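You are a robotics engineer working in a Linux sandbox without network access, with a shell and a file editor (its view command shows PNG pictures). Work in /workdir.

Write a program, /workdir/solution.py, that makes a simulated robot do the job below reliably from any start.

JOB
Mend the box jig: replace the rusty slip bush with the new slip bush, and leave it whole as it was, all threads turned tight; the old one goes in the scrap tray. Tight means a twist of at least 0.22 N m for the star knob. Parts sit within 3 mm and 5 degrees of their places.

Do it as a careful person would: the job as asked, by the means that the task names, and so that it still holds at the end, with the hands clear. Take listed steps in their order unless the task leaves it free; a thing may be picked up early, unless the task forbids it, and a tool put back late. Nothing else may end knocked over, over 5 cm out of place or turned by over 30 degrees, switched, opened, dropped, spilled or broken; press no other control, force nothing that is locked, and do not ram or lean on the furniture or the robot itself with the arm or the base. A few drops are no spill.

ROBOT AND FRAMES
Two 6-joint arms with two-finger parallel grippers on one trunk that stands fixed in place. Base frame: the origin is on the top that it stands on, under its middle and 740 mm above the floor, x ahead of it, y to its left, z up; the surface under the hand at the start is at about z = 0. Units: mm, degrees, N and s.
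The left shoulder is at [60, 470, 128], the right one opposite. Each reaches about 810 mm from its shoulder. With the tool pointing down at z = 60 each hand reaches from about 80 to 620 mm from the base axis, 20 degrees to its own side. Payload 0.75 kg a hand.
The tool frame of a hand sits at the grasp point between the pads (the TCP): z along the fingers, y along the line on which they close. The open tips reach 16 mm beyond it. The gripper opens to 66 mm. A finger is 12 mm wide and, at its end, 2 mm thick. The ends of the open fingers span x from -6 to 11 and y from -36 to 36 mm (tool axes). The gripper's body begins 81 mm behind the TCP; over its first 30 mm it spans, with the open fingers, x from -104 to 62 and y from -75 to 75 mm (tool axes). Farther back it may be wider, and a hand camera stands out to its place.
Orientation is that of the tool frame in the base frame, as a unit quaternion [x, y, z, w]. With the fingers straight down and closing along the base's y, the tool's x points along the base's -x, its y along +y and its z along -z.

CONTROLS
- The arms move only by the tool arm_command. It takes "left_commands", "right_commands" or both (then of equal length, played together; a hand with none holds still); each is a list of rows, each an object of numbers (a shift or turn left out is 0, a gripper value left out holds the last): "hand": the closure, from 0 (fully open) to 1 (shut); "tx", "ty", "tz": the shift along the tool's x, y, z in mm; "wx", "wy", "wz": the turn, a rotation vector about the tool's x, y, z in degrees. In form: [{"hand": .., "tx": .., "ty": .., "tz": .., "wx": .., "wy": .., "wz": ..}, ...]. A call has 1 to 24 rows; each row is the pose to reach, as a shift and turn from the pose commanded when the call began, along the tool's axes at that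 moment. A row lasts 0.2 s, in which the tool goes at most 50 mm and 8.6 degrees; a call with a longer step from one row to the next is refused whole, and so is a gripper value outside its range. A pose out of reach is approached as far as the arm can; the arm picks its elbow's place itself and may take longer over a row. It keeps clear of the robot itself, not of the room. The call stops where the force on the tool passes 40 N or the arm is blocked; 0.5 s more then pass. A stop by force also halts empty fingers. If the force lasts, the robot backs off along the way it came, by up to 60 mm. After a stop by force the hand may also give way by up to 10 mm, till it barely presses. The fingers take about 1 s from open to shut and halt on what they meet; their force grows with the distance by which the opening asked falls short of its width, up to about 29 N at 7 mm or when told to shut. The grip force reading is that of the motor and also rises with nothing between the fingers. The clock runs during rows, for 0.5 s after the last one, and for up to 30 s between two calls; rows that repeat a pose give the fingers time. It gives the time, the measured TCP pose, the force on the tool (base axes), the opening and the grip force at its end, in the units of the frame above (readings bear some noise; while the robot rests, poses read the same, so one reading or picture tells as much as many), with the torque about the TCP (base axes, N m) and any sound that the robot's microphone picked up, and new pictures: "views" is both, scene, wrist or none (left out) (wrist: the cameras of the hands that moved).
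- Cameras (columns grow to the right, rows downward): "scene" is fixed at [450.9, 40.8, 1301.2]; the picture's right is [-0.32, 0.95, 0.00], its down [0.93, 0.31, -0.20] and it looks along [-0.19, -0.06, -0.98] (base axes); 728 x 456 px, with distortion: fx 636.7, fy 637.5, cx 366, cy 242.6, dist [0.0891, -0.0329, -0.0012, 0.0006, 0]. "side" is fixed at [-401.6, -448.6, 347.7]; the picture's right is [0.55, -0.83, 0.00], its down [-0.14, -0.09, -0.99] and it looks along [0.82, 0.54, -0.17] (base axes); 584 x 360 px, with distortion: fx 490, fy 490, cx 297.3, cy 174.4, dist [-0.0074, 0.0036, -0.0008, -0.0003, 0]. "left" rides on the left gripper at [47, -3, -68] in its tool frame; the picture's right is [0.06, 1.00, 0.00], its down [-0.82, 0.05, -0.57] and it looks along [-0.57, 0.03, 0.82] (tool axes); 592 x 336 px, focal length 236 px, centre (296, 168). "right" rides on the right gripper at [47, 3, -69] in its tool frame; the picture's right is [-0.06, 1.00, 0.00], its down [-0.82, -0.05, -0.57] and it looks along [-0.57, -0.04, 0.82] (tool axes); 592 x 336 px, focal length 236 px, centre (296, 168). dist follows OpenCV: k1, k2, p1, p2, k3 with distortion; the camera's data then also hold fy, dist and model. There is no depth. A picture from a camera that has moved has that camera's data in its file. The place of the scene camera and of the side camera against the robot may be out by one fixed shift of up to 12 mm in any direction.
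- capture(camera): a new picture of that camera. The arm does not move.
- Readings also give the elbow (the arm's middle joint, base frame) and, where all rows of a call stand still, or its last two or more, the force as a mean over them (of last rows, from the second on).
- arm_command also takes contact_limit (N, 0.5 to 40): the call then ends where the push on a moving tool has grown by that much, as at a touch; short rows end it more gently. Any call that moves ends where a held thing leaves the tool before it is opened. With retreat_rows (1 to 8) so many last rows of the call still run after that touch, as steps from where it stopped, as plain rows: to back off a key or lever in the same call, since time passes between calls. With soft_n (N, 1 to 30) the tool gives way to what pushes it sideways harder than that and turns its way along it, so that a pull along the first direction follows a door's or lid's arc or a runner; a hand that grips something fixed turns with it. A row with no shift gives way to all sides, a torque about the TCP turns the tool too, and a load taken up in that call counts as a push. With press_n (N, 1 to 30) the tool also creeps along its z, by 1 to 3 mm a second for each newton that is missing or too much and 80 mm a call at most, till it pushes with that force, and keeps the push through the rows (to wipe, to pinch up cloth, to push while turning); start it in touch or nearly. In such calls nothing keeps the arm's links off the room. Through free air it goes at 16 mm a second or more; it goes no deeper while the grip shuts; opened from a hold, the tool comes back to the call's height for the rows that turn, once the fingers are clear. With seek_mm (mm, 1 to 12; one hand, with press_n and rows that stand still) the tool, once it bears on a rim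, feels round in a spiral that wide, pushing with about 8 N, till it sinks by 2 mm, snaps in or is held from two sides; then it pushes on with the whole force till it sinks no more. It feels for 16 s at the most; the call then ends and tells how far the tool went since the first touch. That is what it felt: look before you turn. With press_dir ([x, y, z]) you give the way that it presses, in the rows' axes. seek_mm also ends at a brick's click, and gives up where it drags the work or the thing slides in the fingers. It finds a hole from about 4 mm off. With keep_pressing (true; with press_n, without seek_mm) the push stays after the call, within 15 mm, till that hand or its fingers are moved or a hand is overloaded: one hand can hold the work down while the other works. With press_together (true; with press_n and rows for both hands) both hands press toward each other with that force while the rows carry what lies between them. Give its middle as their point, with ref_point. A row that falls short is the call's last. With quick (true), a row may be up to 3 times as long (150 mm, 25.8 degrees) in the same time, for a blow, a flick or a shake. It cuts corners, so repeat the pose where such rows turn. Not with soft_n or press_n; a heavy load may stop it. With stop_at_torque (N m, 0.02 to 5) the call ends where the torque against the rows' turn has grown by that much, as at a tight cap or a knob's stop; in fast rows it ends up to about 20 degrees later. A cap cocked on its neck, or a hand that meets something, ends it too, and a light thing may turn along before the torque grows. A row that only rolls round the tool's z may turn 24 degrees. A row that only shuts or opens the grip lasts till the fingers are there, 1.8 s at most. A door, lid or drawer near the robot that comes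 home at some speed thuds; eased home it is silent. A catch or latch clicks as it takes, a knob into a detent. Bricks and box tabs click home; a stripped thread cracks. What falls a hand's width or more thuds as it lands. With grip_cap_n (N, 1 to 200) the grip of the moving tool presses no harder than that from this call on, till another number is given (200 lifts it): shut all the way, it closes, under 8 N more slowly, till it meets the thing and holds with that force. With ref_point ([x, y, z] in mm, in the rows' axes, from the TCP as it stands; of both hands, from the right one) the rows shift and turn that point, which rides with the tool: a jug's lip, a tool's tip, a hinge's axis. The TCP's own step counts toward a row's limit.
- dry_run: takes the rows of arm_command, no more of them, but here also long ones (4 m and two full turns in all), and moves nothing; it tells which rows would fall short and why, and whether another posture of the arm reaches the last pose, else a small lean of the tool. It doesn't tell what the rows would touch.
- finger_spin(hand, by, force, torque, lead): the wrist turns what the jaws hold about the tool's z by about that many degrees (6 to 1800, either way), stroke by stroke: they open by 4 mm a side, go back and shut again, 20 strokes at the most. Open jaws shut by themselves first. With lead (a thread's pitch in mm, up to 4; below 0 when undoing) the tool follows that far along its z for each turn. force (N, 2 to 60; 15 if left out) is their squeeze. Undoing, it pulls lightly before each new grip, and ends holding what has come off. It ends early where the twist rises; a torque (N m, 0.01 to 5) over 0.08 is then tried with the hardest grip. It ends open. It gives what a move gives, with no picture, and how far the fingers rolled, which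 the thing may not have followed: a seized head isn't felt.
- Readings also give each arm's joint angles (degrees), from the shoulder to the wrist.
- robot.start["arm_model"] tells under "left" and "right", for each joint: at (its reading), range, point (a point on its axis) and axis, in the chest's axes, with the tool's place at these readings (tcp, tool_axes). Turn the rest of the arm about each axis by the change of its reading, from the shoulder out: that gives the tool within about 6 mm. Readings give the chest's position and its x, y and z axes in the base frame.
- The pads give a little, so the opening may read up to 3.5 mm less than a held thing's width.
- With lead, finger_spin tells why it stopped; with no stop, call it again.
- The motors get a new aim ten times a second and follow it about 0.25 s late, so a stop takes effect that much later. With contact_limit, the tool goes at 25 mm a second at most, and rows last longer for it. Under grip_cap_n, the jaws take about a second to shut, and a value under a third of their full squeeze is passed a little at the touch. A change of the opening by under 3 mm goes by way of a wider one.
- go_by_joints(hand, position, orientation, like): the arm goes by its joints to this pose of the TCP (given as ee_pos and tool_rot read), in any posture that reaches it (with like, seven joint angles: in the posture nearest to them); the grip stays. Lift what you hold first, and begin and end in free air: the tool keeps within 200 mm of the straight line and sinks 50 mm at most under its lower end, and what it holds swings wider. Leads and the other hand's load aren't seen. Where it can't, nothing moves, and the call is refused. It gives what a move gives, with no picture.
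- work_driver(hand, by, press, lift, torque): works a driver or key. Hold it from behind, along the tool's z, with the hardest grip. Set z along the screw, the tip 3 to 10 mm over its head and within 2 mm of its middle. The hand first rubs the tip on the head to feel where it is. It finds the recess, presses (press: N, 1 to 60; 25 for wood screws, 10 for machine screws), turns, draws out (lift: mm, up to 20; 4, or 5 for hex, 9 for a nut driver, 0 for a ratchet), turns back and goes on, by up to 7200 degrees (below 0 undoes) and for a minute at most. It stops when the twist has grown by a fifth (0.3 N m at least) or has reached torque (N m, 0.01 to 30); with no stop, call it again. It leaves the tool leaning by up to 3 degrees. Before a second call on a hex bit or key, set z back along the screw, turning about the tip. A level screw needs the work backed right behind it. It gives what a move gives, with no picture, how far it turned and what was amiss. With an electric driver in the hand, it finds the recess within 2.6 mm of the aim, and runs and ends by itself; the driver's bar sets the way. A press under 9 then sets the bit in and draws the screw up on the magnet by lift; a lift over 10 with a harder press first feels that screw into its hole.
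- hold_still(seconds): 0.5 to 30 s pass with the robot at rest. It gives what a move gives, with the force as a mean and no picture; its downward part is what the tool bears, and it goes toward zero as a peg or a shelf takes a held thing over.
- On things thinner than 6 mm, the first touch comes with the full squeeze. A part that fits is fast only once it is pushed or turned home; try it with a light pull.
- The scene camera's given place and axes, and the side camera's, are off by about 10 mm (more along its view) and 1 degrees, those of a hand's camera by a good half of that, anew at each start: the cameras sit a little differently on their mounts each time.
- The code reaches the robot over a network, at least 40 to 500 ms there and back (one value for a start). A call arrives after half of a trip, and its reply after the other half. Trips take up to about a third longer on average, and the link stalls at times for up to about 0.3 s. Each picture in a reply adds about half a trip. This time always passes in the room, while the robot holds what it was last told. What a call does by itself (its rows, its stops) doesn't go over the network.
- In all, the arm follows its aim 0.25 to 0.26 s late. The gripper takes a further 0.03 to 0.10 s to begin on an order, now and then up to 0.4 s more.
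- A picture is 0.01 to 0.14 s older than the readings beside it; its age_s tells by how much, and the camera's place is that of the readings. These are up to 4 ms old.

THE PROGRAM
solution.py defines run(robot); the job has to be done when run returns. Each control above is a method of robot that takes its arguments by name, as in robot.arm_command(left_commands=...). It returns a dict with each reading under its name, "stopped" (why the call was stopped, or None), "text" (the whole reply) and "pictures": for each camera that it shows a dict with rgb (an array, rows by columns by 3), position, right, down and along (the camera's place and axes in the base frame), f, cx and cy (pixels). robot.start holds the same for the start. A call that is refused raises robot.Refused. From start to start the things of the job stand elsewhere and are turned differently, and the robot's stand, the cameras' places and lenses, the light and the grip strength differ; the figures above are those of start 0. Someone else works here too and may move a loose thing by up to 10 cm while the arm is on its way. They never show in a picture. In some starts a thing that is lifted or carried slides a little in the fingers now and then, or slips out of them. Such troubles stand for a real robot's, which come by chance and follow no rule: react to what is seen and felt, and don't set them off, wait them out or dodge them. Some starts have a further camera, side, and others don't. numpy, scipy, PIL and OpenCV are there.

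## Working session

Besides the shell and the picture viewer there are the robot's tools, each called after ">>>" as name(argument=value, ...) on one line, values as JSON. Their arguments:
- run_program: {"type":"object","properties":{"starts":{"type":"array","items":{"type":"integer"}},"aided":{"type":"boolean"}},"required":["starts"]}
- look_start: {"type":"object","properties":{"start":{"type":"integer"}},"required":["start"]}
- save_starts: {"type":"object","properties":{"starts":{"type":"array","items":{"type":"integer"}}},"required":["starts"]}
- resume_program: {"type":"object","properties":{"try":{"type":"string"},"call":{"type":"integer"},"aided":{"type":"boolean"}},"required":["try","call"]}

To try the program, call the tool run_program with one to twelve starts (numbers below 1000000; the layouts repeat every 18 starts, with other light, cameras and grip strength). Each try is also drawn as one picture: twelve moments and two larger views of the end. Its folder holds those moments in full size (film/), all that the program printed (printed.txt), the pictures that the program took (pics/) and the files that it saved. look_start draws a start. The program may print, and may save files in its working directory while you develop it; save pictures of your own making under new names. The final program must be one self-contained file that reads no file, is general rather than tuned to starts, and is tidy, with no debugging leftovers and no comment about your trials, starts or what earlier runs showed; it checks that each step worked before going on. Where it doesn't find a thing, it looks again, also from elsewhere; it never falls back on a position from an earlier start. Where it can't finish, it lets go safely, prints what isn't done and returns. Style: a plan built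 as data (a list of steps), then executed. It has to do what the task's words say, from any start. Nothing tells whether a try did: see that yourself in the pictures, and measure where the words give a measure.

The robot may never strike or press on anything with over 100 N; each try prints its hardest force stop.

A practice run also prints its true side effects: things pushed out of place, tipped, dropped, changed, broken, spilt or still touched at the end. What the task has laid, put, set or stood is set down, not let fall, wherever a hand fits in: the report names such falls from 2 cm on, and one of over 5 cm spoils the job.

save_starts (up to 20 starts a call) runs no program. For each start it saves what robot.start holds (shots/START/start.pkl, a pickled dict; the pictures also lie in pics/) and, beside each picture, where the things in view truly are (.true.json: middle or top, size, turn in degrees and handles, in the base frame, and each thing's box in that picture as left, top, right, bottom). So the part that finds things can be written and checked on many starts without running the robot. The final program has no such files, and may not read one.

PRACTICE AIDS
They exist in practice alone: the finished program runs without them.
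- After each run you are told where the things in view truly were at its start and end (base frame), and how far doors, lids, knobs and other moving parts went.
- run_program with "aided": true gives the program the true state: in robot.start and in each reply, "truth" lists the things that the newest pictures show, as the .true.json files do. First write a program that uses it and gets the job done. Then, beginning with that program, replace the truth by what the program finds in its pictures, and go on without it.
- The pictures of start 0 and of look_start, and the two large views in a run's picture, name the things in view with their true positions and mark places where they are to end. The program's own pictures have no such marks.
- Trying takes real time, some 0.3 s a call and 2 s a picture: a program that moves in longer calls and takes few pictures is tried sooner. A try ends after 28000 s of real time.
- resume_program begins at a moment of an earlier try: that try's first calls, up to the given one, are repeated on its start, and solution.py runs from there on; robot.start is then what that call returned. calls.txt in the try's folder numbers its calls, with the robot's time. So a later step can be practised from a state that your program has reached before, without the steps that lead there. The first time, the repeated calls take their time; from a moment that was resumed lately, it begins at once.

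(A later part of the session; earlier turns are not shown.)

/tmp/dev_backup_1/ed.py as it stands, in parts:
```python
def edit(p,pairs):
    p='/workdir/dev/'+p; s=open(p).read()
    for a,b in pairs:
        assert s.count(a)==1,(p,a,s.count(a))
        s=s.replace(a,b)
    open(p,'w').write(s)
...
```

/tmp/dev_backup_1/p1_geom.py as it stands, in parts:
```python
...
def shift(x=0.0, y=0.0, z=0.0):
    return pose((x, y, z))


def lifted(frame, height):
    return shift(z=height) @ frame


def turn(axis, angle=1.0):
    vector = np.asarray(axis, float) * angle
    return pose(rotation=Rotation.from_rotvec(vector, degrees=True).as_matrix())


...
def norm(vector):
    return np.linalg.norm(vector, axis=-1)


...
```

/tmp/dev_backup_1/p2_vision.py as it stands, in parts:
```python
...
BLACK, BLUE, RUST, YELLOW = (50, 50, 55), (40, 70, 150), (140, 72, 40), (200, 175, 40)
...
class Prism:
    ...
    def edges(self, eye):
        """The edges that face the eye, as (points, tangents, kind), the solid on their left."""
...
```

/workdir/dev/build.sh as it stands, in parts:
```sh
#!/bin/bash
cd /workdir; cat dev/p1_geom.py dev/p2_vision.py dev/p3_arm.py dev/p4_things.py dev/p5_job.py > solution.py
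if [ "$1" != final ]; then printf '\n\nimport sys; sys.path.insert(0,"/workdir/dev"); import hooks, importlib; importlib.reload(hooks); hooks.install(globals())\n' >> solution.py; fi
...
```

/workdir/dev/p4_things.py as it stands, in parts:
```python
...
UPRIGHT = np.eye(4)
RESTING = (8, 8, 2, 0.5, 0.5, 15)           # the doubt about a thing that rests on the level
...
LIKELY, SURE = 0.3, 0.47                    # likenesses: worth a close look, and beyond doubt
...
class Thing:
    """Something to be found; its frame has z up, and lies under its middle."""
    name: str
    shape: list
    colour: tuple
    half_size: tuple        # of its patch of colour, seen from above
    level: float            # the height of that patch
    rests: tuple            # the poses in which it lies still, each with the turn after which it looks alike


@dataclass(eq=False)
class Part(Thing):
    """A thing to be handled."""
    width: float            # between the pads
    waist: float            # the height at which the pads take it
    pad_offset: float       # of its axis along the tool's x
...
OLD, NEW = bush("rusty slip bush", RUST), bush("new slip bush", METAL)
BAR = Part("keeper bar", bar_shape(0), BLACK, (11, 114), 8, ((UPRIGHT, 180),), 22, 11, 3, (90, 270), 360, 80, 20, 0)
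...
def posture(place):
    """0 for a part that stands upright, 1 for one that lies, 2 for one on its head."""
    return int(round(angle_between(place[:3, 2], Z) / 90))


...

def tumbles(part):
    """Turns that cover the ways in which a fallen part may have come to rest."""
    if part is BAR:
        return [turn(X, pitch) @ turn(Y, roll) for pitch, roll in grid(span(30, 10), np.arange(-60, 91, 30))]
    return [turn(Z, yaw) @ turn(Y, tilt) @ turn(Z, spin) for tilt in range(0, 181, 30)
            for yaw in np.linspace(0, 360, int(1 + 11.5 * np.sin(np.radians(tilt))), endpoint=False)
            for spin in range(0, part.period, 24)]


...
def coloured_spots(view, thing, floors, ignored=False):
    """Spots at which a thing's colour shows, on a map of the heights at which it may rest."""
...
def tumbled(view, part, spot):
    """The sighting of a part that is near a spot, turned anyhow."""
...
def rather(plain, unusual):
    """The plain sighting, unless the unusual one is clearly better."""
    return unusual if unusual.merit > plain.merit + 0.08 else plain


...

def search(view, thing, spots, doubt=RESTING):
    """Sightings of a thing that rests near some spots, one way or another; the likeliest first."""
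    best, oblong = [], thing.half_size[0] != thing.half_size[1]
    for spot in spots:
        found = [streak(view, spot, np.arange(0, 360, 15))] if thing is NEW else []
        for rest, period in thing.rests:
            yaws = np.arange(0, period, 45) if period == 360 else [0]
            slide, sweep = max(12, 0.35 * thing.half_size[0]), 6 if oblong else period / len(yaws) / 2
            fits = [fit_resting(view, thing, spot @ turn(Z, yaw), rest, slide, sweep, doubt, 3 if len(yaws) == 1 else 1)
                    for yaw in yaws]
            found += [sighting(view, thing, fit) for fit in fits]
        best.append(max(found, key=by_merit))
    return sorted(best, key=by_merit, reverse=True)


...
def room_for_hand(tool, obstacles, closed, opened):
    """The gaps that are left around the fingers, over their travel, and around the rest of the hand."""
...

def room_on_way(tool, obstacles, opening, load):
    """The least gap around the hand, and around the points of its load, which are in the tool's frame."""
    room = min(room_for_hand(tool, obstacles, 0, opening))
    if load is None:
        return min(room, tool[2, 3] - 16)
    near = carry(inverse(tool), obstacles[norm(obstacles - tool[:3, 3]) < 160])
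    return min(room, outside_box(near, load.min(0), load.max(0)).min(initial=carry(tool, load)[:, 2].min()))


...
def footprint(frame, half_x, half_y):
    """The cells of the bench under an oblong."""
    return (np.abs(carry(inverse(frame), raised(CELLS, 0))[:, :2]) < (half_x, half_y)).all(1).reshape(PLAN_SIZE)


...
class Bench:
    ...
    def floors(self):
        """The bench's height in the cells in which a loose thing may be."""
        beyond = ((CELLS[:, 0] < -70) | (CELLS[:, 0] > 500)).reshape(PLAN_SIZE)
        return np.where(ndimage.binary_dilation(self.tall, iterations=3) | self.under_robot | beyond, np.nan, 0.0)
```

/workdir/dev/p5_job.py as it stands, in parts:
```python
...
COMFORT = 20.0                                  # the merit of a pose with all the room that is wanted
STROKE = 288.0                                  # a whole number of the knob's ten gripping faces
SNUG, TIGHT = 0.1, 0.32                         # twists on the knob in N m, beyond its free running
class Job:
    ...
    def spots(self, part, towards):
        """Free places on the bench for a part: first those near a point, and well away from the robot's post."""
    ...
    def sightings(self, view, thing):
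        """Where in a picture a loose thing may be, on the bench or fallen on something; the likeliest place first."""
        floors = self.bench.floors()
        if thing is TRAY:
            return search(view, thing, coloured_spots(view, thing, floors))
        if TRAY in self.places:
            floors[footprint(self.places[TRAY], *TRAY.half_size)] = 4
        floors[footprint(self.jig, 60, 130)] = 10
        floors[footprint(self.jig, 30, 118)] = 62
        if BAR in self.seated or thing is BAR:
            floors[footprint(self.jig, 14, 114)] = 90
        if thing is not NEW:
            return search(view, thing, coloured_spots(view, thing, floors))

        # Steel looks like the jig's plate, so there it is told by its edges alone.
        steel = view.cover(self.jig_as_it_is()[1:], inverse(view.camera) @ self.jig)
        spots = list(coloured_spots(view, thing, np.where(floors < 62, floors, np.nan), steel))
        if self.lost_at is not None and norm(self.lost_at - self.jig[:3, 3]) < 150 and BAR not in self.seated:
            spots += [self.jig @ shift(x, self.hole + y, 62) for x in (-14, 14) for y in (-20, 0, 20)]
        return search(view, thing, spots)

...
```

```bash
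cd /workdir/dev; sed -n 341,650p p5_job.py
```

```text
        self.seated.discard(part)
        self.see_grip()

    def let_go(self, rise=32):
        """Open the fingers and draw the hand up."""
        arm, width = self.arm, self.hold.part.width if self.hold else self.arm.opening
        self.hold = None
        arm.set_fingers(max(width, arm.opening) + 14)
        self.go(arm.within_reach(lifted(arm.tool, rise)), pace=10)

    def way_stations(self, part, targets):
        """Places on the bench that bring a part nearer to being put at the targets: by a turn, or for a new grip."""
        place = self.places[part]
        spots = self.spots(part, (place if posture(place) else targets[0])[:3, 3])
        if posture(place) < 2:
            return spots
        lying = next(rest for rest, _ in part.rests if posture(rest) == 1)
        return [spot @ turn(Z, yaw) @ lying for spot in spots[:4] for yaw in range(0, 360, 45)]

    def fetch(self, part, targets):
        """Get a part, the right way up, into a hand that can take it to one of the targets."""
        for _ in range(8):
            if part not in self.places:
                self.find(part)
            stations = []
            choice = None if posture(self.places[part]) else self.choose(part, targets())
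            if choice is None:
                stations = self.way_stations(part, targets())
                choice = self.choose(part, stations)
            if choice is None:
                if part not in self.seated:
                    self.miss(part, self.places[part][:3, 3])
                raise Trouble(f"no hand can get at the {part.name}")
            self.use(choice.arm)
            if self.pick(part, choice.grip, choice.place):
                if not stations:
                    return
                self.set_down(stations)
        raise Trouble(f"the {part.name} could not be taken up")

    def carry_over(self, targets, height, roll=0.0):
        """Bring the part in the hand over the best of the targets, and tell which that is."""
        arm, part, grip = self.hold
        place = self.option(arm, part, grip, targets, self.obstacles(), part.entry + 12, roll).place
        if place is None:
            raise Trouble(f"the {part.name} sits too badly in the hand to be placed")
        self.travel(arm.within_reach(lifted(place @ grip, height)))
        self.see_grip()
        return place

    def set_down(self, targets):
        place, part = self.carry_over(targets, 35), self.hold.part
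        self.go(lifted(place @ self.hold.grip, 8), pace=10)
        for depth in range(3, 20, 4):
            self.go(lifted(place @ self.hold.grip, -depth), pace=2.5, free=False)
            if self.arm.bears_above(lifted(place @ self.hold.grip, -depth - 1)):
                break
        self.places[part] = place
        self.arm.relax()
        self.let_go(45)
        if not self.sight(part):
            self.miss(part, place[:3, 3])
            self.find(part)

    def put_in(self, part, floor=0.0, roll=0.0):
        """Lower the part in the hand into its hole or over its stud, down to some height above its seat."""
        seat = self.carry_over([self.seat_of(part)], part.entry + 16, roll)
        for _ in range(3):
            self.settle(lifted(seat @ self.hold.grip, part.entry + 6), 1.0, pace=4)
            if self.feed(seat, floor):
                self.places[part] = lifted(seat, floor)
                return
            self.go(lifted(self.arm.tool, part.entry + 16 - self.height_over(seat)), pace=4, free=False)
            self.see_grip()
        raise Trouble(f"the {part.name} does not go into its place")

    def feed(self, seat, floor):
        """Lower the part step by step, feeling round where it bears on a rim; tells whether it got down."""
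        arm, part, grip = self.hold
        line, seeks = seat @ grip, 0
        for _ in range(8):
            aim = max(min(self.height_over(seat) - 6, part.entry - 4), floor - 3)
            self.go(lifted(line, aim), pace=2, free=False)
            if aim < floor and self.height_over(seat) < floor + min(2.5, (part.entry - floor) / 2):
                return True
            if arm.bears_above(lifted(line, aim)):
                seeks += 1
                if seeks > 2:
                    break
                arm.seek(7)
                line = lifted(arm.tool, -self.height_over(seat))
        return False

    def height_over(self, seat):
        return (self.arm.tool @ inverse(self.hold.grip))[2, 3] - seat[2, 3]

    # The knob on its stud

    def grip_knob(self, roll):
        """Shut the fingers on two faces of the knob, with the wrist at about this roll; tells how high the knob is."""
        grip, _ = next(grips(KNOB, UPRIGHT))

        def stance():
            frames = [shift(*self.places[KNOB][:3, 3]) @ turn(Z, yaw_of(self.places[KNOB]) + spin) @ grip
                      for spin in range(0, 360, 36)]
            rolls = [self.arm.posture_for(frame) for frame in frames]
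            return frames[np.argmin([np.inf if joints is None else abs(joints[5] - roll) for joints in rolls])]

        self.arm.set_fingers(KNOB.width + 16)
        if norm(gap(stance(), self.arm.tool)[:3]) > 12:
            self.travel(self.arm.within_reach(lifted(stance(), 24)))
        else:
            self.go(stance())
        if not self.sight(KNOB):
            self.let_go()
            raise Trouble("the star knob is not to be seen on its stud")
        miss = gap(stance(), self.arm.tool)
        if norm(miss[:2]) > 1 or abs(miss[2]) > 2.5 or abs(miss[5]) > 2:
            self.settle(stance(), 1.2)
        self.arm.set_fingers(0)
        if abs(self.arm.opening - KNOB.width) > 4:
            raise Trouble("the fingers have missed the star knob")
        return self.places[KNOB][2, 3] - KNOB.seat_level

    def turn_knob(self, angle, **options):
        """Turn the gripped knob, clockwise down its thread; tells whether it went all the way."""
        before = self.arm.joints[5]
        went = self.arm.roll(angle, advance=PITCH * angle / 360, **options)
        turned = self.arm.joints[5] - before
        self.places[KNOB] = moved(self.places[KNOB], np.array([0, 0, -PITCH * turned / 360, 0, 0, -turned]))
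        return went

    def knob_comes_off(self):
        """Try the gripped knob with a light pull."""
        start = self.arm.tool
        self.go(lifted(start, 7), pace=2, free=False)
        if self.arm.tool[2, 3] > start[2, 3] + 3:
            return True
        self.go(lifted(start, -1), pace=2, free=False)
        return False

    def arm_for_knob(self):
        return min(self.arms, key=lambda arm: max(norm(arm.to_wrist(pointing_down(carry(self.jig, 140 * Z)))), 565)
                   + 5 * (arm is not self.arm))

    # The steps of the plan

    def survey(self):
        view = self.overview()
        found = search(view, JIG, coloured_spots(view, JIG, np.zeros(PLAN_SIZE)), (15, 15, 10, 1, 1, 5))
        if not found or found[0].merit < LIKELY:
            raise Trouble("the jig is not to be seen")
        jig = found[0].place
        self.bench.camera_rise -= jig[2, 3]
        view.camera = lifted(view.camera, -jig[2, 3])
        self.jig = shift(*jig[:2, 3]) @ turn(Z, yaw_of(jig))
        self.places.update({part: self.seat_of(part) for part in (BAR, KNOB)})
        self.bench.learn(view, view.cover(JIG.shape, inverse(view.camera) @ self.jig) | view.colours[YELLOW])
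        self.note(TRAY, self.sightings(view, TRAY), SURE)

    def undo_knob(self):
        self.use(self.arm_for_knob())
        for _ in range(14):
            if KNOB not in self.seated:
                return
            height = self.grip_knob(STROKE / 2)
            if not self.turn_knob(-STROKE):
                raise Trouble("the star knob does not turn")
            grip = inverse(self.places[KNOB]) @ self.arm.tool
            if height > THREAD_LENGTH - 1.7 and self.knob_comes_off():
                self.seated.discard(KNOB)
                self.lift_out(KNOB, grip)
        raise Trouble("the star knob does not come off its thread")

    def set_aside(self, part):
        def targets():
            return self.spots(part, self.jig[:3, 3] - 60 * X + 100 * unit(self.arm.shoulder - self.jig[:3, 3]))

        if not self.hold:
            self.fetch(part, targets)
        self.set_down(targets())

    def find_rusty(self):
        for height in (150, 190, 120):
            if not self.stand_over(self.jig[:3, 3] - 10 * X, height):
                continue
            view = self.look()
            tops = [view.project(carry(inverse(view.camera) @ self.jig, raised(circle(8.5, 0, y), 80))) for y in BUSH_ROW]
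            rust = [(view.read(view.colours[RUST], top) & view.contains(top)).mean() for top in tops]
            if max(rust) > 0.5:
                self.hole = BUSH_ROW[np.argmax(rust)]
                self.places[OLD] = self.seat_of(OLD)
                return
        raise Trouble("no bush looks rusty")

    def tray_places(self):
        if TRAY not in self.places:
            self.find(TRAY)
        tray = shift(*self.places[TRAY][:2, 3], 4) @ turn(Z, yaw_of(self.places[TRAY]))
        return [tray @ shift(x, y) for x, y in ((0, 0), (0, -30), (0, 30), (-15, -35), (-15, 35))]

    def scrapped(self):
        if OLD not in self.places or TRAY not in self.places:
            return False
        middle = carry(inverse(self.places[TRAY]) @ self.places[OLD], 18 * Z)
        return (np.abs(middle[:2]) < TRAY.half_size).all() and middle[2] < 30

    def scrap(self):
        if OLD not in self.places:
            self.find(OLD)
        if self.scrapped():
            return
        self.fetch(OLD, self.tray_places)
        place = self.carry_over(self.tray_places(), 90)
        if not self.sight(TRAY):
            self.miss(TRAY, place[:3, 3])
            raise Trouble("the scrap tray has gone")
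        self.set_down(self.tray_places())
        self.sight(TRAY)
        if not self.scrapped():
            raise Trouble("the rusty bush is not in the tray")

    def fit(self, part):
        if part not in self.places:
            self.find(part)
        if part not in self.seated:
            self.fetch(part, lambda: [self.seat_of(part)])
            self.put_in(part)
            self.seated.add(part)
            self.let_go()
        if not self.sight(part) or norm(gap(self.places[part], self.seat_of(part))[:3]) > 3:
            self.miss(part, self.seat_of(part)[:3, 3])
            raise Trouble(f"the {part.name} is not to be seen in its place")

    def start_knob(self):
        self.fetch(KNOB, lambda: [self.seat_of(KNOB)])
        self.put_in(KNOB, THREAD_LENGTH, -STROKE / 2)
        self.turn_knob(STROKE / 2 - self.arm.joints[5], pace=12.5, stop_at_torque=0.15)
        if self.knob_comes_off():
            raise Trouble("the star knob has not caught its thread")
        self.seated.add(KNOB)
        self.hold = None

    def tighten(self):
        arm, twists_read = self.arm, [0.0]
        for _ in range(14):
            height = self.grip_knob(-STROKE / 2)
            while arm.joints[5] < STROKE / 2 - 6:
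                if max(twists_read) < SNUG and self.turn_knob(STROKE / 2 - arm.joints[5], pace=12.5, stop_at_torque=0.12):
                    if height > 2.5:
                        self.free_running.append(arm.torque)
                        break
                else:
                    self.turn_knob(4)
                twists_read.append(arm.torque - np.median(self.free_running or [0.1]))
                if min(twists_read[-2:]) > TIGHT:
                    self.let_go()
                    if not self.sight(KNOB) or self.places[KNOB][2, 3] > KNOB.seat_level + 2.5:
                        raise Trouble("the star knob is not down on the bar")
                    return
        raise Trouble("the star knob does not come tight")

    def finish(self):
        self.overview()

    def recover(self):
        if self.hold:
            self.check_load()
            self.go(self.arm.within_reach(lifted(self.arm.tool, 20)), pace=5, free=False)
            self.set_down(self.spots(self.hold.part, self.arm.tool[:3, 3]))
        elif self.arm.tool[2, 3] < 150:
            self.let_go()


Step = namedtuple("Step", "aim skill arguments")
PLAN = [
    Step("find the jig and the tray", Job.survey, ()),
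    Step("find the new bush", Job.find, (NEW,)),
    Step("undo the star knob", Job.undo_knob, ()),
    Step("set the star knob aside", Job.set_aside, (KNOB,)),
    Step("set the keeper bar aside", Job.set_aside, (BAR,)),
    Step("find the rusty bush", Job.find_rusty, ()),
    Step("put the rusty bush in the scrap tray", Job.scrap, ()),
    Step("fit the new bush", Job.fit, (NEW,)),
    Step("put the keeper bar back", Job.fit, (BAR,)),
    Step("start the star knob on its thread", Job.start_knob, ()),
    Step("turn the star knob tight", Job.tighten, ()),
    Step("take the hands clear", Job.finish, ()),
]


def run(robot):
    job = Job(robot)
    for number, step in enumerate(PLAN):
        for _ in range(4):
            try:
                step.skill(job, *step.arguments)
                break
            except Trouble as trouble:
                print(f"Trying to {step.aim}: {trouble}.")
                try:
                    job.recover()
                except Trouble as more:
                    print(f"Recovering: {more}.")
        else:
            print("Not done: " + "; ".join(step.aim for step in PLAN[number:]) + ".")
            return
    print("The jig is mended.")
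```

```bash
cd /workdir/dev; cat hooks.py; cat xdrop.py; cat fake.py; cat ed.py; cat brief.sh; cat showlog.py; cat t11.py
```

```text
"""dev only: logging wrappers"""
import sys, time, pickle, functools, traceback
import numpy as np
np.set_printoptions(precision=2, suppress=True, linewidth=220)
T0=time.time()
def install(g):
    Job,Arm,Link,View=g['Job'],g['Arm'],g['Link'],g['View']
    out=open('dbg.txt','w',buffering=1); S=dict(depth=0,job=None,truth={},calls=0,pics=[])
    def P(*a): print('  '*S['depth']+' '.join(str(x) for x in a),file=out)
    g['DBG']=P
    def short(x):
        if isinstance(x,np.ndarray) and x.shape==(4,4):
            j=S['job'].jig if S['job'] is not None and S['job'].jig is not None else np.eye(4)
            f=g['inverse'](j)@x
            if f[2,2]<-0.3 and abs(np.linalg.det(f[:3,:3])-1)<1e-3: f=f@g['turn'](g['Y'],180); t='v'
            else: t=''
            return t+str(np.r_[f[:3,3],g['yaw_of'](f),g['angle_between'](f[:3,2],g['Z'])].round(1))
        if hasattr(x,'name'): return x.name
        if hasattr(x,'side'): return x.side
        if isinstance(x,(list,tuple)): return '('+','.join(short(y) for y in x[:4])+('..' if len(x)>4 else '')+')'
        if isinstance(x,(float,np.floating)): return f'{x:.2f}'
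        if isinstance(x,(View,)) or callable(x): return '_'
        if isinstance(x,np.ndarray) and x.size>12: return 'arr'
        return str(x)
    def wrap(cls,name,after=None,pre=True):
        f=getattr(cls,name)
        @functools.wraps(f)
        def w(self,*a,**k):
            if cls is Job: S['job']=self
            head=f"{name} {' '.join(short(x) for x in a)} {' '.join(f'{n}={short(v)}' for n,v in k.items())}"
            if pre: P(head); S['depth']+=1
            try: r=f(self,*a,**k)
            except Exception as e:
                if pre: S['depth']-=1
                P('!!',name,repr(e)); raise
            if pre: S['depth']-=1
            if after: P(('=> ' if pre else head+' => ')+after(self,r,*a))
            return r
        setattr(cls,name,w)
    def tru(t):
        v=S['truth'].get(t.name)
        return '' if v is None else f' TRUE {v}'
    def armst(a):
        L=a.link.last
        return f"#{S['calls']} {a.side[0]} {short(a.tool)} op {a.opening} F{L[a.side+'_wrist_force']} Tz {L[a.side+'_torque'][2]}"+(f" STOP {L['stopped']}" if L.get('stopped') else '')
    for n in 'stand_over survey undo_knob set_aside find_rusty scrap fit start_knob tighten finish recover fetch lift_out let_go set_down put_in carry_over find overview travel fell_back'.split():
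        if hasattr(Job,n): wrap(Job,n)
    wrap(Job,'pick',lambda s,r,*a:str(r)); wrap(Job,'grip_knob',lambda s,r,*a:short(r))
    wrap(Job,'choose',lambda s,r,*a:'None' if r is None else f'{r.merit:.1f} {r.arm.side} tool '+short(r.place@r.grip),pre=False)
    wrap(Job,'sight',lambda s,r,t,*a:f"{r} {short(s.places.get(t))}{tru(t)}")
    wrap(Job,'see_grip',lambda s,r,*a:'held '+str(g['untwist'](g['inverse'](s.hold.grip)@g['turn'](g['Y'],180)))+' at '+short(s.arm.tool@g['inverse'](s.hold.grip))+tru(s.hold.part))
    for n in('move','roll','seek','set_fingers'): wrap(Arm,n,lambda s,r,*a:armst(s),pre=False)
    wrap(Arm,'find_mount',lambda s,r:str(r),pre=False)
    lp=Arm.learn_pose
    def learn(self,T,sp): P('learn',g['gap'](T,self.tool),S.get('fit'),'sd',np.sqrt(np.diag(sp))); lp(self,T,sp)
    Arm.learn_pose=learn
    lo=View.locate
    def loc(self,*a,**k):
        r=lo(self,*a,**k); S['fit']=(round(float(r.support),2),r.count)
        if sys._getframe(1).f_code.co_name in('see_grip',) or (sys._getframe(1).f_code.co_name=='look' and r.support<=0.66 and r.count>40): P('fit',sys._getframe(1).f_code.co_name,S['fit'])
        return r
    View.locate=loc
    se=g['search']
    def search(view,thing,*a,**k):
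        r=se(view,thing,*a,**k); P('search',thing.name,short(r[:2])); return r
    g['search']=search
    tk=g['track']
    def track(view,thing,last):
        r=tk(view,thing,last); P('track',thing.name,short(r)); return r
    g['track']=track
    ro=g['route']
    def route(*a):
        t=time.process_time(); r=ro(*a); t=time.process_time()-t
        if t>2: P(f'SLOW route {t:.1f}')
        return r
    g['route']=route
    lk=Arm.look
    def look(self):
        v=lk(self); j=S['job']
        S['pics'].append(dict(tag=f"#{S['calls']}",pic=self.link.last['pictures'][self.side],camera=v.camera,hidden=v.hidden.copy(),mount=self.mount,opening=self.opening,truth=self.link.last.get('truth'),J=j.jig,hold=None if not j.hold else (j.hold.part.name,j.hold.grip),places={t.name:p for t,p in j.places.items()},seated=[t.name for t in j.seated],hole=j.hole))
        P(f"pic {len(S['pics'])-1} #{S['calls']}"); return v
    Arm.look=look
    ca=Link.call
    def call(self,name,**k):
        S['calls']+=1; r=ca(self,name,**k)
        for t in r.get('truth') or []:
            if 'centre' in t:
                if t['name']=='star knob' and 'K' not in S: S['K']=np.array(t['centre'])*(1,1,0)
                S['truth'][t['name']]=((np.array(t['centre'])-S.get('K',0)).tolist(),t['yaw'],t['tilt'])
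        j=S['job']
        if j is not None and j.hold and name!='capture' and 'K' in S:
            t=[t for t in r.get('truth') or [] if t['name']==j.hold.part.name and 'centre' in t]
            if t:
                c=g['carry'](g['inverse'](g['inverse'](j.jig)@j.hold.arm.tool),np.array(t[0]['centre'])-S['K']); key=j.hold.part.name
                tl=t[0]['tilt']; o=S.get('inhand')
                if o and o[0]==key and o[3]==S['calls']-1-S.get('ncap',0) and (np.linalg.norm(c-o[1])>2.5) and np.linalg.norm(j.hold.arm.tool[:3,3]-o[4])<60: P('SLIDE?',key,o[1],'->',c,'tilt',o[2],'->',tl)
                S['inhand']=(key,c,tl,S['calls'],j.hold.arm.tool[:3,3]); S['ncap']=0
        elif name=='capture': S['ncap']=S.get('ncap',0)+1
        for t in r.get('truth') or []:
            if 'centre' in t and t['name'] in ('new slip bush','rusty slip bush','keeper bar','star knob','scrap tray') and 'K' in S:
                o=S.setdefault('seen',{}).get(t['name']); c=np.array(t['centre'])-S['K']; S['seen'][t['name']]=c
                if o is not None and np.linalg.norm(c-o)>4 and not (j and j.hold and j.hold.part.name==t['name']): P('MOVED',t['name'],o,'->',c,'tilt',t['tilt'],'call',S['calls'])
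        extra=[l for l in r.get('text','').split('\n') if l and not l.startswith(('left_','right_','chest','clock','truth','fingers rolled'))]
        extra=[l for l in extra if 'joints allow a turn' not in l and 'stops so far' not in l]
        if extra and name!='capture': P('TEXT',' | '.join(extra)[:300])
        if S['calls']-S.get('base',0)>S.get('limit',700): raise RuntimeError('too many calls')
        return r
    Link.call=call
    for i,st in enumerate(g['PLAN']): g['PLAN'][i]=st._replace(skill=getattr(Job,st.skill.__name__))
    things={t.name:t for t in (g[n] for n in 'OLD NEW BAR KNOB TRAY JIG'.split())}
    import copy, os
    def dump(j,name):
        d={k:v for k,v in j.__dict__.items() if k not in('link','arms','arm','bench','places','seated','hold')}
        st=dict(calls=S['calls'],K=S.get('K'),plain=d,arms=[{k:v for k,v in a.__dict__.items() if k!='link'} for a in j.arms],arm=j.arms.index(j.arm),bench=j.bench.__dict__,places={t.name:p for t,p in j.places.items()},seated=[t.name for t in j.seated],hold=None if not j.hold else (j.hold.part.name,j.hold.grip),start={k:j.link.last[k] for k in('arm_model','chest position')})
        pickle.dump(st,open(f'state_{name}_{S["calls"]}.pkl','wb')); P(f'STATE {name} after call {S["calls"]} real {time.time()-T0:.0f} cpu {time.process_time():.0f} clock {j.link.last["clock"]}')
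    def restore(robot,path):
        st=pickle.load(open(path,'rb')); robot.start.update(st['start']); j=Job0(robot)
        j.__dict__.update(st['plain'])
        for a,d in zip(j.arms,st['arms']): a.__dict__.update(d)
        j.arm=j.arms[st['arm']]; j.bench.__dict__.update(st['bench'])
        j.places={things[n]:p for n,p in st['places'].items()}; j.seated={things[n] for n in st['seated']}
        j.hold=None if not st['hold'] else g['Hold'](j.arm,things[st['hold'][0]],st['hold'][1])
        S['calls']=S['base']=st['calls']; S['job']=j
        if st['K'] is not None: S['K']=st['K']
        return j
    Job0=Job; g['restore']=restore; g['dump']=dump; g['S']=S; g['short']=short; g['armst']=armst
    def snap(i,f):
        def w(j,*a): dump(j,str(i)); S['step']=i; return f(j,*a)
        return w
    for i,st in enumerate(g['PLAN']): g['PLAN'][i]=st._replace(skill=snap(i,st.skill))
    run0=g['run']
    def run(robot):
        if 'experiment' in g: return g['experiment'](robot)
        if 'RESUME' in g:
            path,first=g['RESUME']; g['Job']=lambda r:restore(r,path); del g['PLAN'][:first]
        run0(robot)
    def run2(robot):
        pr=print
        def both(*a,**k): pr(*a,**k); P('PRINT',*a)
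        g['print']=both
        try: run(robot)
        except Exception: P(traceback.format_exc()); raise
        finally: pickle.dump(S['pics'],open('log.pkl','wb'))
    g['run']=run2


# dev: forced drops
import random, zlib
_D = dict(rng=None, todo=None, went=0.0, part=None, n={})
DROP_STEPS = dict(p=1.0)
_send = Arm.send
def _send_drop(self, aims, **options):
    job = S['job']
    if _D['rng'] is None:
        _D['rng'] = random.Random(zlib.crc32(str(self.link.robot.start['left_ee_pos']).encode()) + 1)
    if not job or not job.hold or job.hold.arm is not self or self.closure < 0.99:
        _D['part'] = None
        return _send(self, aims, **options)
    key = (S.get('step'), job.hold.part.name)
    if _D['part'] is None:
        _D['part'], _D['went'] = key, 0.0
        _D['todo'] = None if key in _D['n'] else _D['rng'].uniform(15, 230)
    last = self.aim
    if _D['todo'] is not None:
        for i, aim in enumerate(aims):
            d = norm(aim[:3, 3] - last[:3, 3])
            if _D['went'] + d > _D['todo']:
                mid = moved(last, gap(aim, last) * (_D['todo'] - _D['went']) / d)
                _send(self, list(aims[:i]) + [mid])
                _D['n'][key], _D['todo'] = 1, None
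                DBG('DROP', key, 'at', short(self.tool @ inverse(job.hold.grip)))
                self.closure = float(1 - (self.opening + 6) / FULL_OPENING); _send(self, [self.aim] * 3)
                self.closure = 1.0; _send(self, [self.aim] * 2)
                self.link.call('capture', camera='scene')
                DBG('LANDED', S['truth'].get(job.hold.part.name), 'opening', self.opening)
                self.aim = None
                return False
            _D['went'] += d; last = aim
    return _send(self, aims, **options)
Arm.send = _send_drop
del PLAN[-2]
import sys,re; sys.path.insert(0,'/workdir/dev')
from util import *
g=load('p1_geom','p2_vision','p3_arm','p4_things','p5_job'); globals().update({k:v for k,v in g.items() if not k.startswith('__')})
things={t.name:t for t in (OLD,NEW,BAR,KNOB,TRAY)}
class FR:
    class Refused(Exception): pass
def fake(d,state=None):
    d=d if d.startswith('/') else '/workdir/runs/'+d
    fs=sorted(glob.glob(d+'/state_*.pkl'),key=lambda f:int(f[:-4].split('_')[-1]))
    st=pickle.load(open(fs[-1] if state is None else f'{d}/state_{state}.pkl','rb'))
    s=int(d.split('start')[-1]); r=FR(); r.start=dict(pickle.load(open('/workdir/shots/0/start.pkl','rb'))); r.start.update(st['start'])
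    j=Job(r); j.__dict__.update(st['plain'])
    for a,x in zip(j.arms,st['arms']): a.__dict__.update(x)
    j.arm=j.arms[st['arm']]; j.bench.__dict__.update(st['bench'])
    j.places={things[n]:p for n,p in st['places'].items()}; j.seated={things[n] for n in st['seated']}; j.K=st['K']
    return j
def at(j,e):
    j.places={things[n]:p for n,p in e['places'].items()}; j.seated={things[n] for n in e['seated']}; j.hole=e['hole'] or 0.0
    v=View(e['pic']); v.camera=e['camera']; v.hidden=e['hidden']; return v
def rel(j,p):
    f=inverse(j.jig)@p
    if f[2,2]<-0.3: f=f@turn(Y,180); t='v'
    else: t=''
    return t+str(np.r_[f[:3,3],yaw_of(f),angle_between(f[:3,2],Z)].round(1))
def truth(j,e,thing):
    t=[t for t in e['truth'] or [] if t['name']==thing.name and 'centre' in t]
    return (np.array(t[0]['centre'])-j.K,t[0]['tilt']) if t else None
def edit(p,pairs):
    p='/workdir/dev/'+p; s=open(p).read()
    for a,b in pairs:
        assert s.count(a)==1,(p,a,s.count(a))
        s=s.replace(a,b)
    open(p,'w').write(s)
def between(p,a,b,new):
    p='/workdir/dev/'+p; s=open(p).read(); assert s.count(a)==1,(a,s.count(a)); i=s.index(a); j=s.index(b,i); open(p,'w').write(s[:i]+new+s[j:])
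#!/bin/bash
for d in "$@"; do echo "== $d"; grep -E "STATE|DROP|LANDED|SLIDE|MOVED|PRINT|!!|seek |TEXT|Traceback|Error|pick .*=> False|^ *=> False|^ *find " $d/dbg.txt | grep -v "torque grew\|TEXT the .* tool went" | sed 's/^ *//' | cut -c1-170; done
import sys; sys.path.insert(0,'/workdir/dev')
from util import *
log=pickle.load(open(sys.argv[1]+'/log.pkl','rb')); ims=[]
for i in map(int,sys.argv[4:]):
    im=cv2.resize(log[i]['pic']['rgb'][...,::-1],None,fx=float(sys.argv[3]),fy=float(sys.argv[3]),interpolation=cv2.INTER_CUBIC).copy()
    cv2.putText(im,f"{i} {log[i]['tag']}",(4,14),0,0.5,(0,255,0),1); ims.append(im)
tile(ims,int(sys.argv[2]),'/tmp/m.png')
# offline: level search vs tumbled on all pictures that show a loose part
from fake import *
from multiprocessing import Pool
def one(a):
    d,name=a; th=things[name]; j=fake(d); out=[]; L=pickle.load(open(d+'/log.pkl','rb')); seen={}
    for i,e in enumerate(L):
        t=truth(j,e,th)
        if t is None or name in e['seated'] or (e['hold'] and e['hold'][0]==name) or e['mount'] is None or i<3: continue
        v=at(j,e); c=carry(j.jig,t[0]); px=v.project(carry(inverse(v.camera),c)); dist=norm(c-v.camera[:3,3])
        if not v.contains(px,25) or v.read(v.hidden,px) or dist>300: continue
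        usual=t[1]<3 and t[0][2]<20
        key=tuple(np.round(t[0]/8))
        if seen.get(key,0)>=(1 if usual else 3): continue
        seen[key]=seen.get(key,0)+1
        j.lost_at=None; t0=time.process_time(); S=j.sightings(v,th); t1=time.process_time()
        def desc(s):
            m=carry(s.place,th.middle)-c
            return f'{s.merit:.2f} err {m.round(0)} tilt {angle_between(s.place[:3,2],Z):.0f}'
        near=[s for s in S if norm(carry(s.place,th.middle)-c)<45]
        tb=tumbled(v,th,shift(*(c-(0,0,15)+unit(c-v.camera[:3,3])*8))@turn(Z,yaw_of(near[0].place) if near and th is BAR else 0)); t2=time.process_time()
        out.append(f"{d[-11:]} {i} {name[:4]} true {t[0]} {t[1]} d {dist:.0f} | level {desc(S[0]) if S else None} | tumb {desc(tb)} | {t1-t0:.1f} {t2-t1:.1f}")
    return out
if __name__=='__main__':
    cv2.setNumThreads(1)
    with Pool(2) as p:
        for r in p.imap(one,[(d,n) for n in sys.argv[2:] for d in sorted(glob.glob('/workdir/runs/'+sys.argv[1]))]):
            for l in r: print(l,flush=True)
```

```bash
cd /workdir/dev; cp -r /workdir/dev /tmp/dev_backup_2; python - <<'E'
from ed import *
edit('p4_things.py',[
('''    rests: tuple            # the poses in which it lies still, each with the turn after which it looks alike

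''','''    rests: tuple            # the poses in which it lies still, each with the turn after which it looks alike

    @property
    def sure(self):
        """The likeness that leaves no doubt; a colour that nothing else has needs less proof from edges."""
        return {RUST: 0.3, BLUE: 0.36}.get(self.colour, SURE)

'''),
('''def search(view, thing, spots, doubt=RESTING):
    """Sightings of a thing that rests near some spots, one way or another; the likeliest first."""
    best, oblong = [], thing.half_size[0] != thing.half_size[1]
''','''def search(view, thing, spots, doubt=RESTING, fallen=False):
    """Sightings of a thing that rests near some spots, one way or another; the likeliest first."""
    best, oblong = [], thing.half_size[0] != thing.half_size[1]
'''),
('''        best.append(max(found, key=by_merit))
    return sorted(best, key=by_merit, reverse=True)
''','''        best.append((max(found, key=by_merit), spot))
    best.sort(key=lambda entry: -entry[0].merit)
    for number, (level, spot) in enumerate(best[:3]):
        if fallen and best[0][0].merit < 0.6 and norm(spot[:3, 3] - view.camera[:3, 3]) < 320:
            best[number] = rather(level, tumbled(view, thing, spot)), spot
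    return sorted((found for found, _ in best), key=by_merit, reverse=True)
'''),
('''def room_on_way(tool, obstacles, opening, load):''','''def berth(tool, part, obstacles):
    """How much wider than a part the fingers can open, and the gaps then left around them and the hand."""
    for play in (16, 12, 8):
        fingers, body = room_for_hand(tool, obstacles, part.width, part.width + play)
        if fingers > 1.5:
            break
    return play, fingers, body


def room_on_way(tool, obstacles, opening, load):'''),
('''def tumbles(part):''','''def laid(part, spots, way, heading):
    """The poses in which a part rests on some spots in one posture; if it lies, then best across the heading."""
    rest = next((rest for rest, _ in part.rests if posture(rest) == way), UPRIGHT)
    if posture(rest) != 1:
        return [spot @ rest for spot in spots]
    return [shift(*spot[:3, 3]) @ turn(Z, heading + yaw) @ rest
            for spot in spots[:5] for yaw in (90, -90, 45, -45, 135, -135, 0, 180)]


def backed(tool, place, distance):
    """The tool drawn back from a part: straight up from one that stands, and else along the fingers."""
    return tool @ shift(z=-distance) if posture(place) == 1 else lifted(tool, distance)


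def tumbles(part):'''),
])
edit('p5_job.py',[
('''STROKE = 288.0 ''','''LEAN = 48.0                                     # the leeway of the tool where a part is merely set down
STROKE = 288.0 '''),
('''        if BAR in self.seated or thing is BAR:
            floors[footprint(self.jig, 14, 114)] = 90
        if thing is not NEW:
            return search(view, thing, coloured_spots(view, thing, floors))
''','''        floors[footprint(self.jig, 14, 114)] = 90 if BAR in self.seated or thing is BAR else 70
        fallen = self.lost_at is not None
        if thing is not NEW:
            return search(view, thing, coloured_spots(view, thing, floors), fallen=fallen)
'''),
('''        if self.lost_at is not None and norm(self.lost_at - self.jig[:3, 3]) < 150 and BAR not in self.seated:''',
 '''        if fallen and norm(self.lost_at - self.jig[:3, 3]) < 150 and BAR not in self.seated:'''),
])
E
grep -n "floors" p5_job.py; cd /workdir; for d in runs/017_*; do echo == $d; grep -E "DROP|LANDED|PRINT" $d/dbg.txt | sed 's/^ *//' | cut -c1-150 | uniq | tail -8; done
```

```text
104:        floors = self.bench.floors()
106:            return search(view, thing, coloured_spots(view, thing, floors))
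108:            floors[footprint(self.places[TRAY], *TRAY.half_size)] = 4
109:        floors[footprint(self.jig, 60, 130)] = 10
110:        floors[footprint(self.jig, 30, 118)] = 62
111:        floors[footprint(self.jig, 14, 114)] = 90 if BAR in self.seated or thing is BAR else 70
114:            return search(view, thing, coloured_spots(view, thing, floors), fallen=fallen)
118:        spots = list(coloured_spots(view, thing, np.where(floors < 62, floors, np.nan), steel))
== runs/017_start19
DROP (4, 'keeper bar') at [-46.6  50.7  93.5  -5.9   1.6]
LANDED ([-122.0, 56.0, 5.0], -91.0, 180) opening 0.0
PRINT Trying to set the keeper bar aside: the keeper bar has slipped out of the fingers.
DROP (6, 'rusty slip bush') at [  0.5   6.9 126.6 -75.    2.1]
LANDED ([0.0, -32.0, 62.0], -90.0, 0) opening 0.0
PRINT Trying to put the rusty bush in the scrap tray: the rusty slip bush has slipped out of the fingers.
PRINT Trying to put the rusty bush in the scrap tray: no hand can get at the rusty slip bush.
PRINT Not done: put the rusty bush in the scrap tray; fit the new bush; put the keeper bar back; start the star knob on its thread; take the hands cle
== runs/017_start23
DROP (4, 'keeper bar') at [-0.9 -0.3 83.1  0.1  0.5]
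LANDED ([0.0, 0.0, 85.0], -90.0, 0) opening 21.8
PRINT Trying to set the keeper bar aside: the keeper bar has slipped out of the fingers.
DROP (6, 'rusty slip bush') at [-48.4  84.5  92.5  43.7   6.6]
LANDED ([-190.0, 97.0, 12.0], -4.0, 90) opening 0.0
PRINT Trying to put the rusty bush in the scrap tray: the rusty slip bush has slipped out of the fingers.
PRINT Trying to put the rusty bush in the scrap tray: no hand can get at the rusty slip bush.
PRINT Not done: put the rusty bush in the scrap tray; fit the new bush; put the keeper bar back; start the star knob on its thread; take the hands cle
== runs/017_start24
DROP (4, 'keeper bar') at [-90.5  69.7  88.4 -16.7   1.3]
LANDED ([-96.0, 70.0, 5.0], -101.0, 0) opening 0.0
PRINT Trying to set the keeper bar aside: the keeper bar has slipped out of the fingers.
DROP (6, 'rusty slip bush') at [ -0.7  42.3 120.8  59.5   0.8]
LANDED ([-3.0, 72.0, 92.0], 16.0, 90) opening 0.0
PRINT Trying to put the rusty bush in the scrap tray: the rusty slip bush has slipped out of the fingers.
PRINT Trying to put the rusty bush in the scrap tray: the rusty slip bush is nowhere to be seen.
PRINT Not done: put the rusty bush in the scrap tray; fit the new bush; put the keeper bar back; start the star knob on its thread; take the hands cle
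== runs/017_start27
DROP (3, 'star knob') at [ -0.1 -59.2 143.9 119.7   0.9]
LANDED ([0.0, -60.0, 102.0], 52.0, 0) opening 0.0
PRINT Trying to set the star knob aside: the star knob has slipped out of the fingers.
DROP (4, 'keeper bar') at [-26.3 -25.8 114.1  -0.2   1.2]
LANDED ([-25.0, -26.0, 67.0], -90.0, 0) opening 0.0
PRINT Trying to set the keeper bar aside: the keeper bar has slipped out of the fingers.
PRINT Trying to set the keeper bar aside: no hand can get at the keeper bar.
PRINT Not done: set the keeper bar aside; find the rusty bush; put the rusty bush in the scrap tray; fit the new bush; put the keeper bar back; start 
== runs/017_start28
DROP (4, 'keeper bar') at [-111.7    2.2   58.1  -19.8    0.9]
LANDED ([-123.0, 4.0, 5.0], -117.0, 0) opening 0.0
PRINT Trying to set the keeper bar aside: the keeper bar has slipped out of the fingers.
DROP (6, 'rusty slip bush') at [ -1.4   4.1 122.7  74.6   1.6]
LANDED ([-85.0, 69.0, 12.0], 130.0, 90) opening 0.0
PRINT Trying to put the rusty bush in the scrap tray: the rusty slip bush has slipped out of the fingers.
PRINT Trying to put the rusty bush in the scrap tray: no hand can get at the rusty slip bush.
PRINT Not done: put the rusty bush in the scrap tray; fit the new bush; put the keeper bar back; start the star knob on its thread; take the hands cle
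== runs/017_start29
DROP (4, 'keeper bar') at [-0.3 -0.8 95.2 -0.2  1. ]
LANDED ([0.0, 0.0, 85.0], -90.0, 0) opening 0.0
PRINT Trying to set the keeper bar aside: the keeper bar has slipped out of the fingers.
DROP (6, 'rusty slip bush') at [ -0.3 -32.8  99.2 -90.    1.1]
LANDED ([-80.0, 40.0, 12.0], -165.0, 90) opening 0.0
PRINT Trying to put the rusty bush in the scrap tray: the rusty slip bush has slipped out of the fingers.
PRINT Trying to put the rusty bush in the scrap tray: the rusty slip bush is nowhere to be seen.
PRINT Not done: put the rusty bush in the scrap tray; fit the new bush; put the keeper bar back; start the star knob on its thread; take the hands cle
== runs/017_start30
DROP (4, 'keeper bar') at [-84.7  -1.9 102.7  -2.5   1.4]
LANDED ([-84.0, -3.0, 5.0], -90.0, 0) opening 0.0
PRINT Trying to set the keeper bar aside: the keeper bar has slipped out of the fingers.
DROP (6, 'rusty slip bush') at [  0.5  17.2 142.7 -90.3   3.1]
LANDED ([-100.0, 13.0, 12.0], 122.0, 90) opening 0.0
PRINT Trying to put the rusty bush in the scrap tray: the rusty slip bush has slipped out of the fingers.
PRINT Trying to put the rusty bush in the scrap tray: no hand can get at the rusty slip bush.
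PRINT Not done: put the rusty bush in the scrap tray; fit the new bush; put the keeper bar back; start the star knob on its thread; take the hands cle
== runs/017_start31
DROP (4, 'keeper bar') at [ -0.4   0.2 105.4  -0.2   0.5]
LANDED ([0.0, -1.0, 85.0], -90.0, 0) opening 0.0
PRINT Trying to set the keeper bar aside: the keeper bar has slipped out of the fingers.
DROP (6, 'rusty slip bush') at [   0.5   19.8  125.4 -135.5    1. ]
LANDED ([86.0, -37.0, 12.0], 86.0, 90) opening 0.0
PRINT Trying to put the rusty bush in the scrap tray: the rusty slip bush has slipped out of the fingers.
PRINT Trying to put the rusty bush in the scrap tray: no hand can get at the rusty slip bush.
PRINT Not done: put the rusty bush in the scrap tray; fit the new bush; put the keeper bar back; start the star knob on its thread; take the hands cle
== runs/017_start32
DROP (3, 'star knob') at [ -67.8   32.8  105.  -143.7    0.1]
LANDED ([-288.0, 26.0, 17.0], -161.0, 90) opening 0.0
PRINT Trying to set the star knob aside: the star knob has slipped out of the fingers.
PRINT Trying to set the star knob aside: no hand can get at the star knob.
PRINT Not done: set the star knob aside; set the keeper bar aside; find the rusty bush; put the rusty bush in the scrap tray; fit the new bush; put th
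== runs/017_start33
DROP (3, 'star knob') at [-19.4 -23.3 116.7  97.    0.6]
LANDED ([-111.0, 26.0, 15.0], -155.0, 32) opening 0.0
PRINT Trying to set the star knob aside: the star knob has slipped out of the fingers.
PRINT Trying to set the star knob aside: the star knob is nowhere to be seen.
PRINT Not done: set the star knob aside; set the keeper bar aside; find the rusty bush; put the rusty bush in the scrap tray; fit the new bush; put th
== runs/017_start34
DROP (3, 'star knob') at [ -2.5 -33.2 137.1 122.4   0.8]
LANDED ([1.0, -31.0, 102.0], 48.0, 20) opening 0.0
PRINT Trying to set the star knob aside: the star knob has slipped out of the fingers.
PRINT Trying to set the star knob aside: the star knob is nowhere to be seen.
PRINT Not done: set the star knob aside; set the keeper bar aside; find the rusty bush; put the rusty bush in the scrap tray; fit the new bush; put th
== runs/017_start35
DROP (3, 'star knob') at [-50.7 -27.3 117.2  26.8   0.8]
LANDED ([-50.0, -27.0, 24.0], -45.0, 0) opening 0.0
PRINT Trying to set the star knob aside: the star knob has slipped out of the fingers.
PRINT Trying to set the star knob aside: no hand can get at the star knob.
PRINT Trying to set the star knob aside: the star knob is nowhere to be seen.
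PRINT Not done: set the star knob aside; set the keeper bar aside; find the rusty bush; put the rusty bush in the scrap tray; fit the new bush; put th
```

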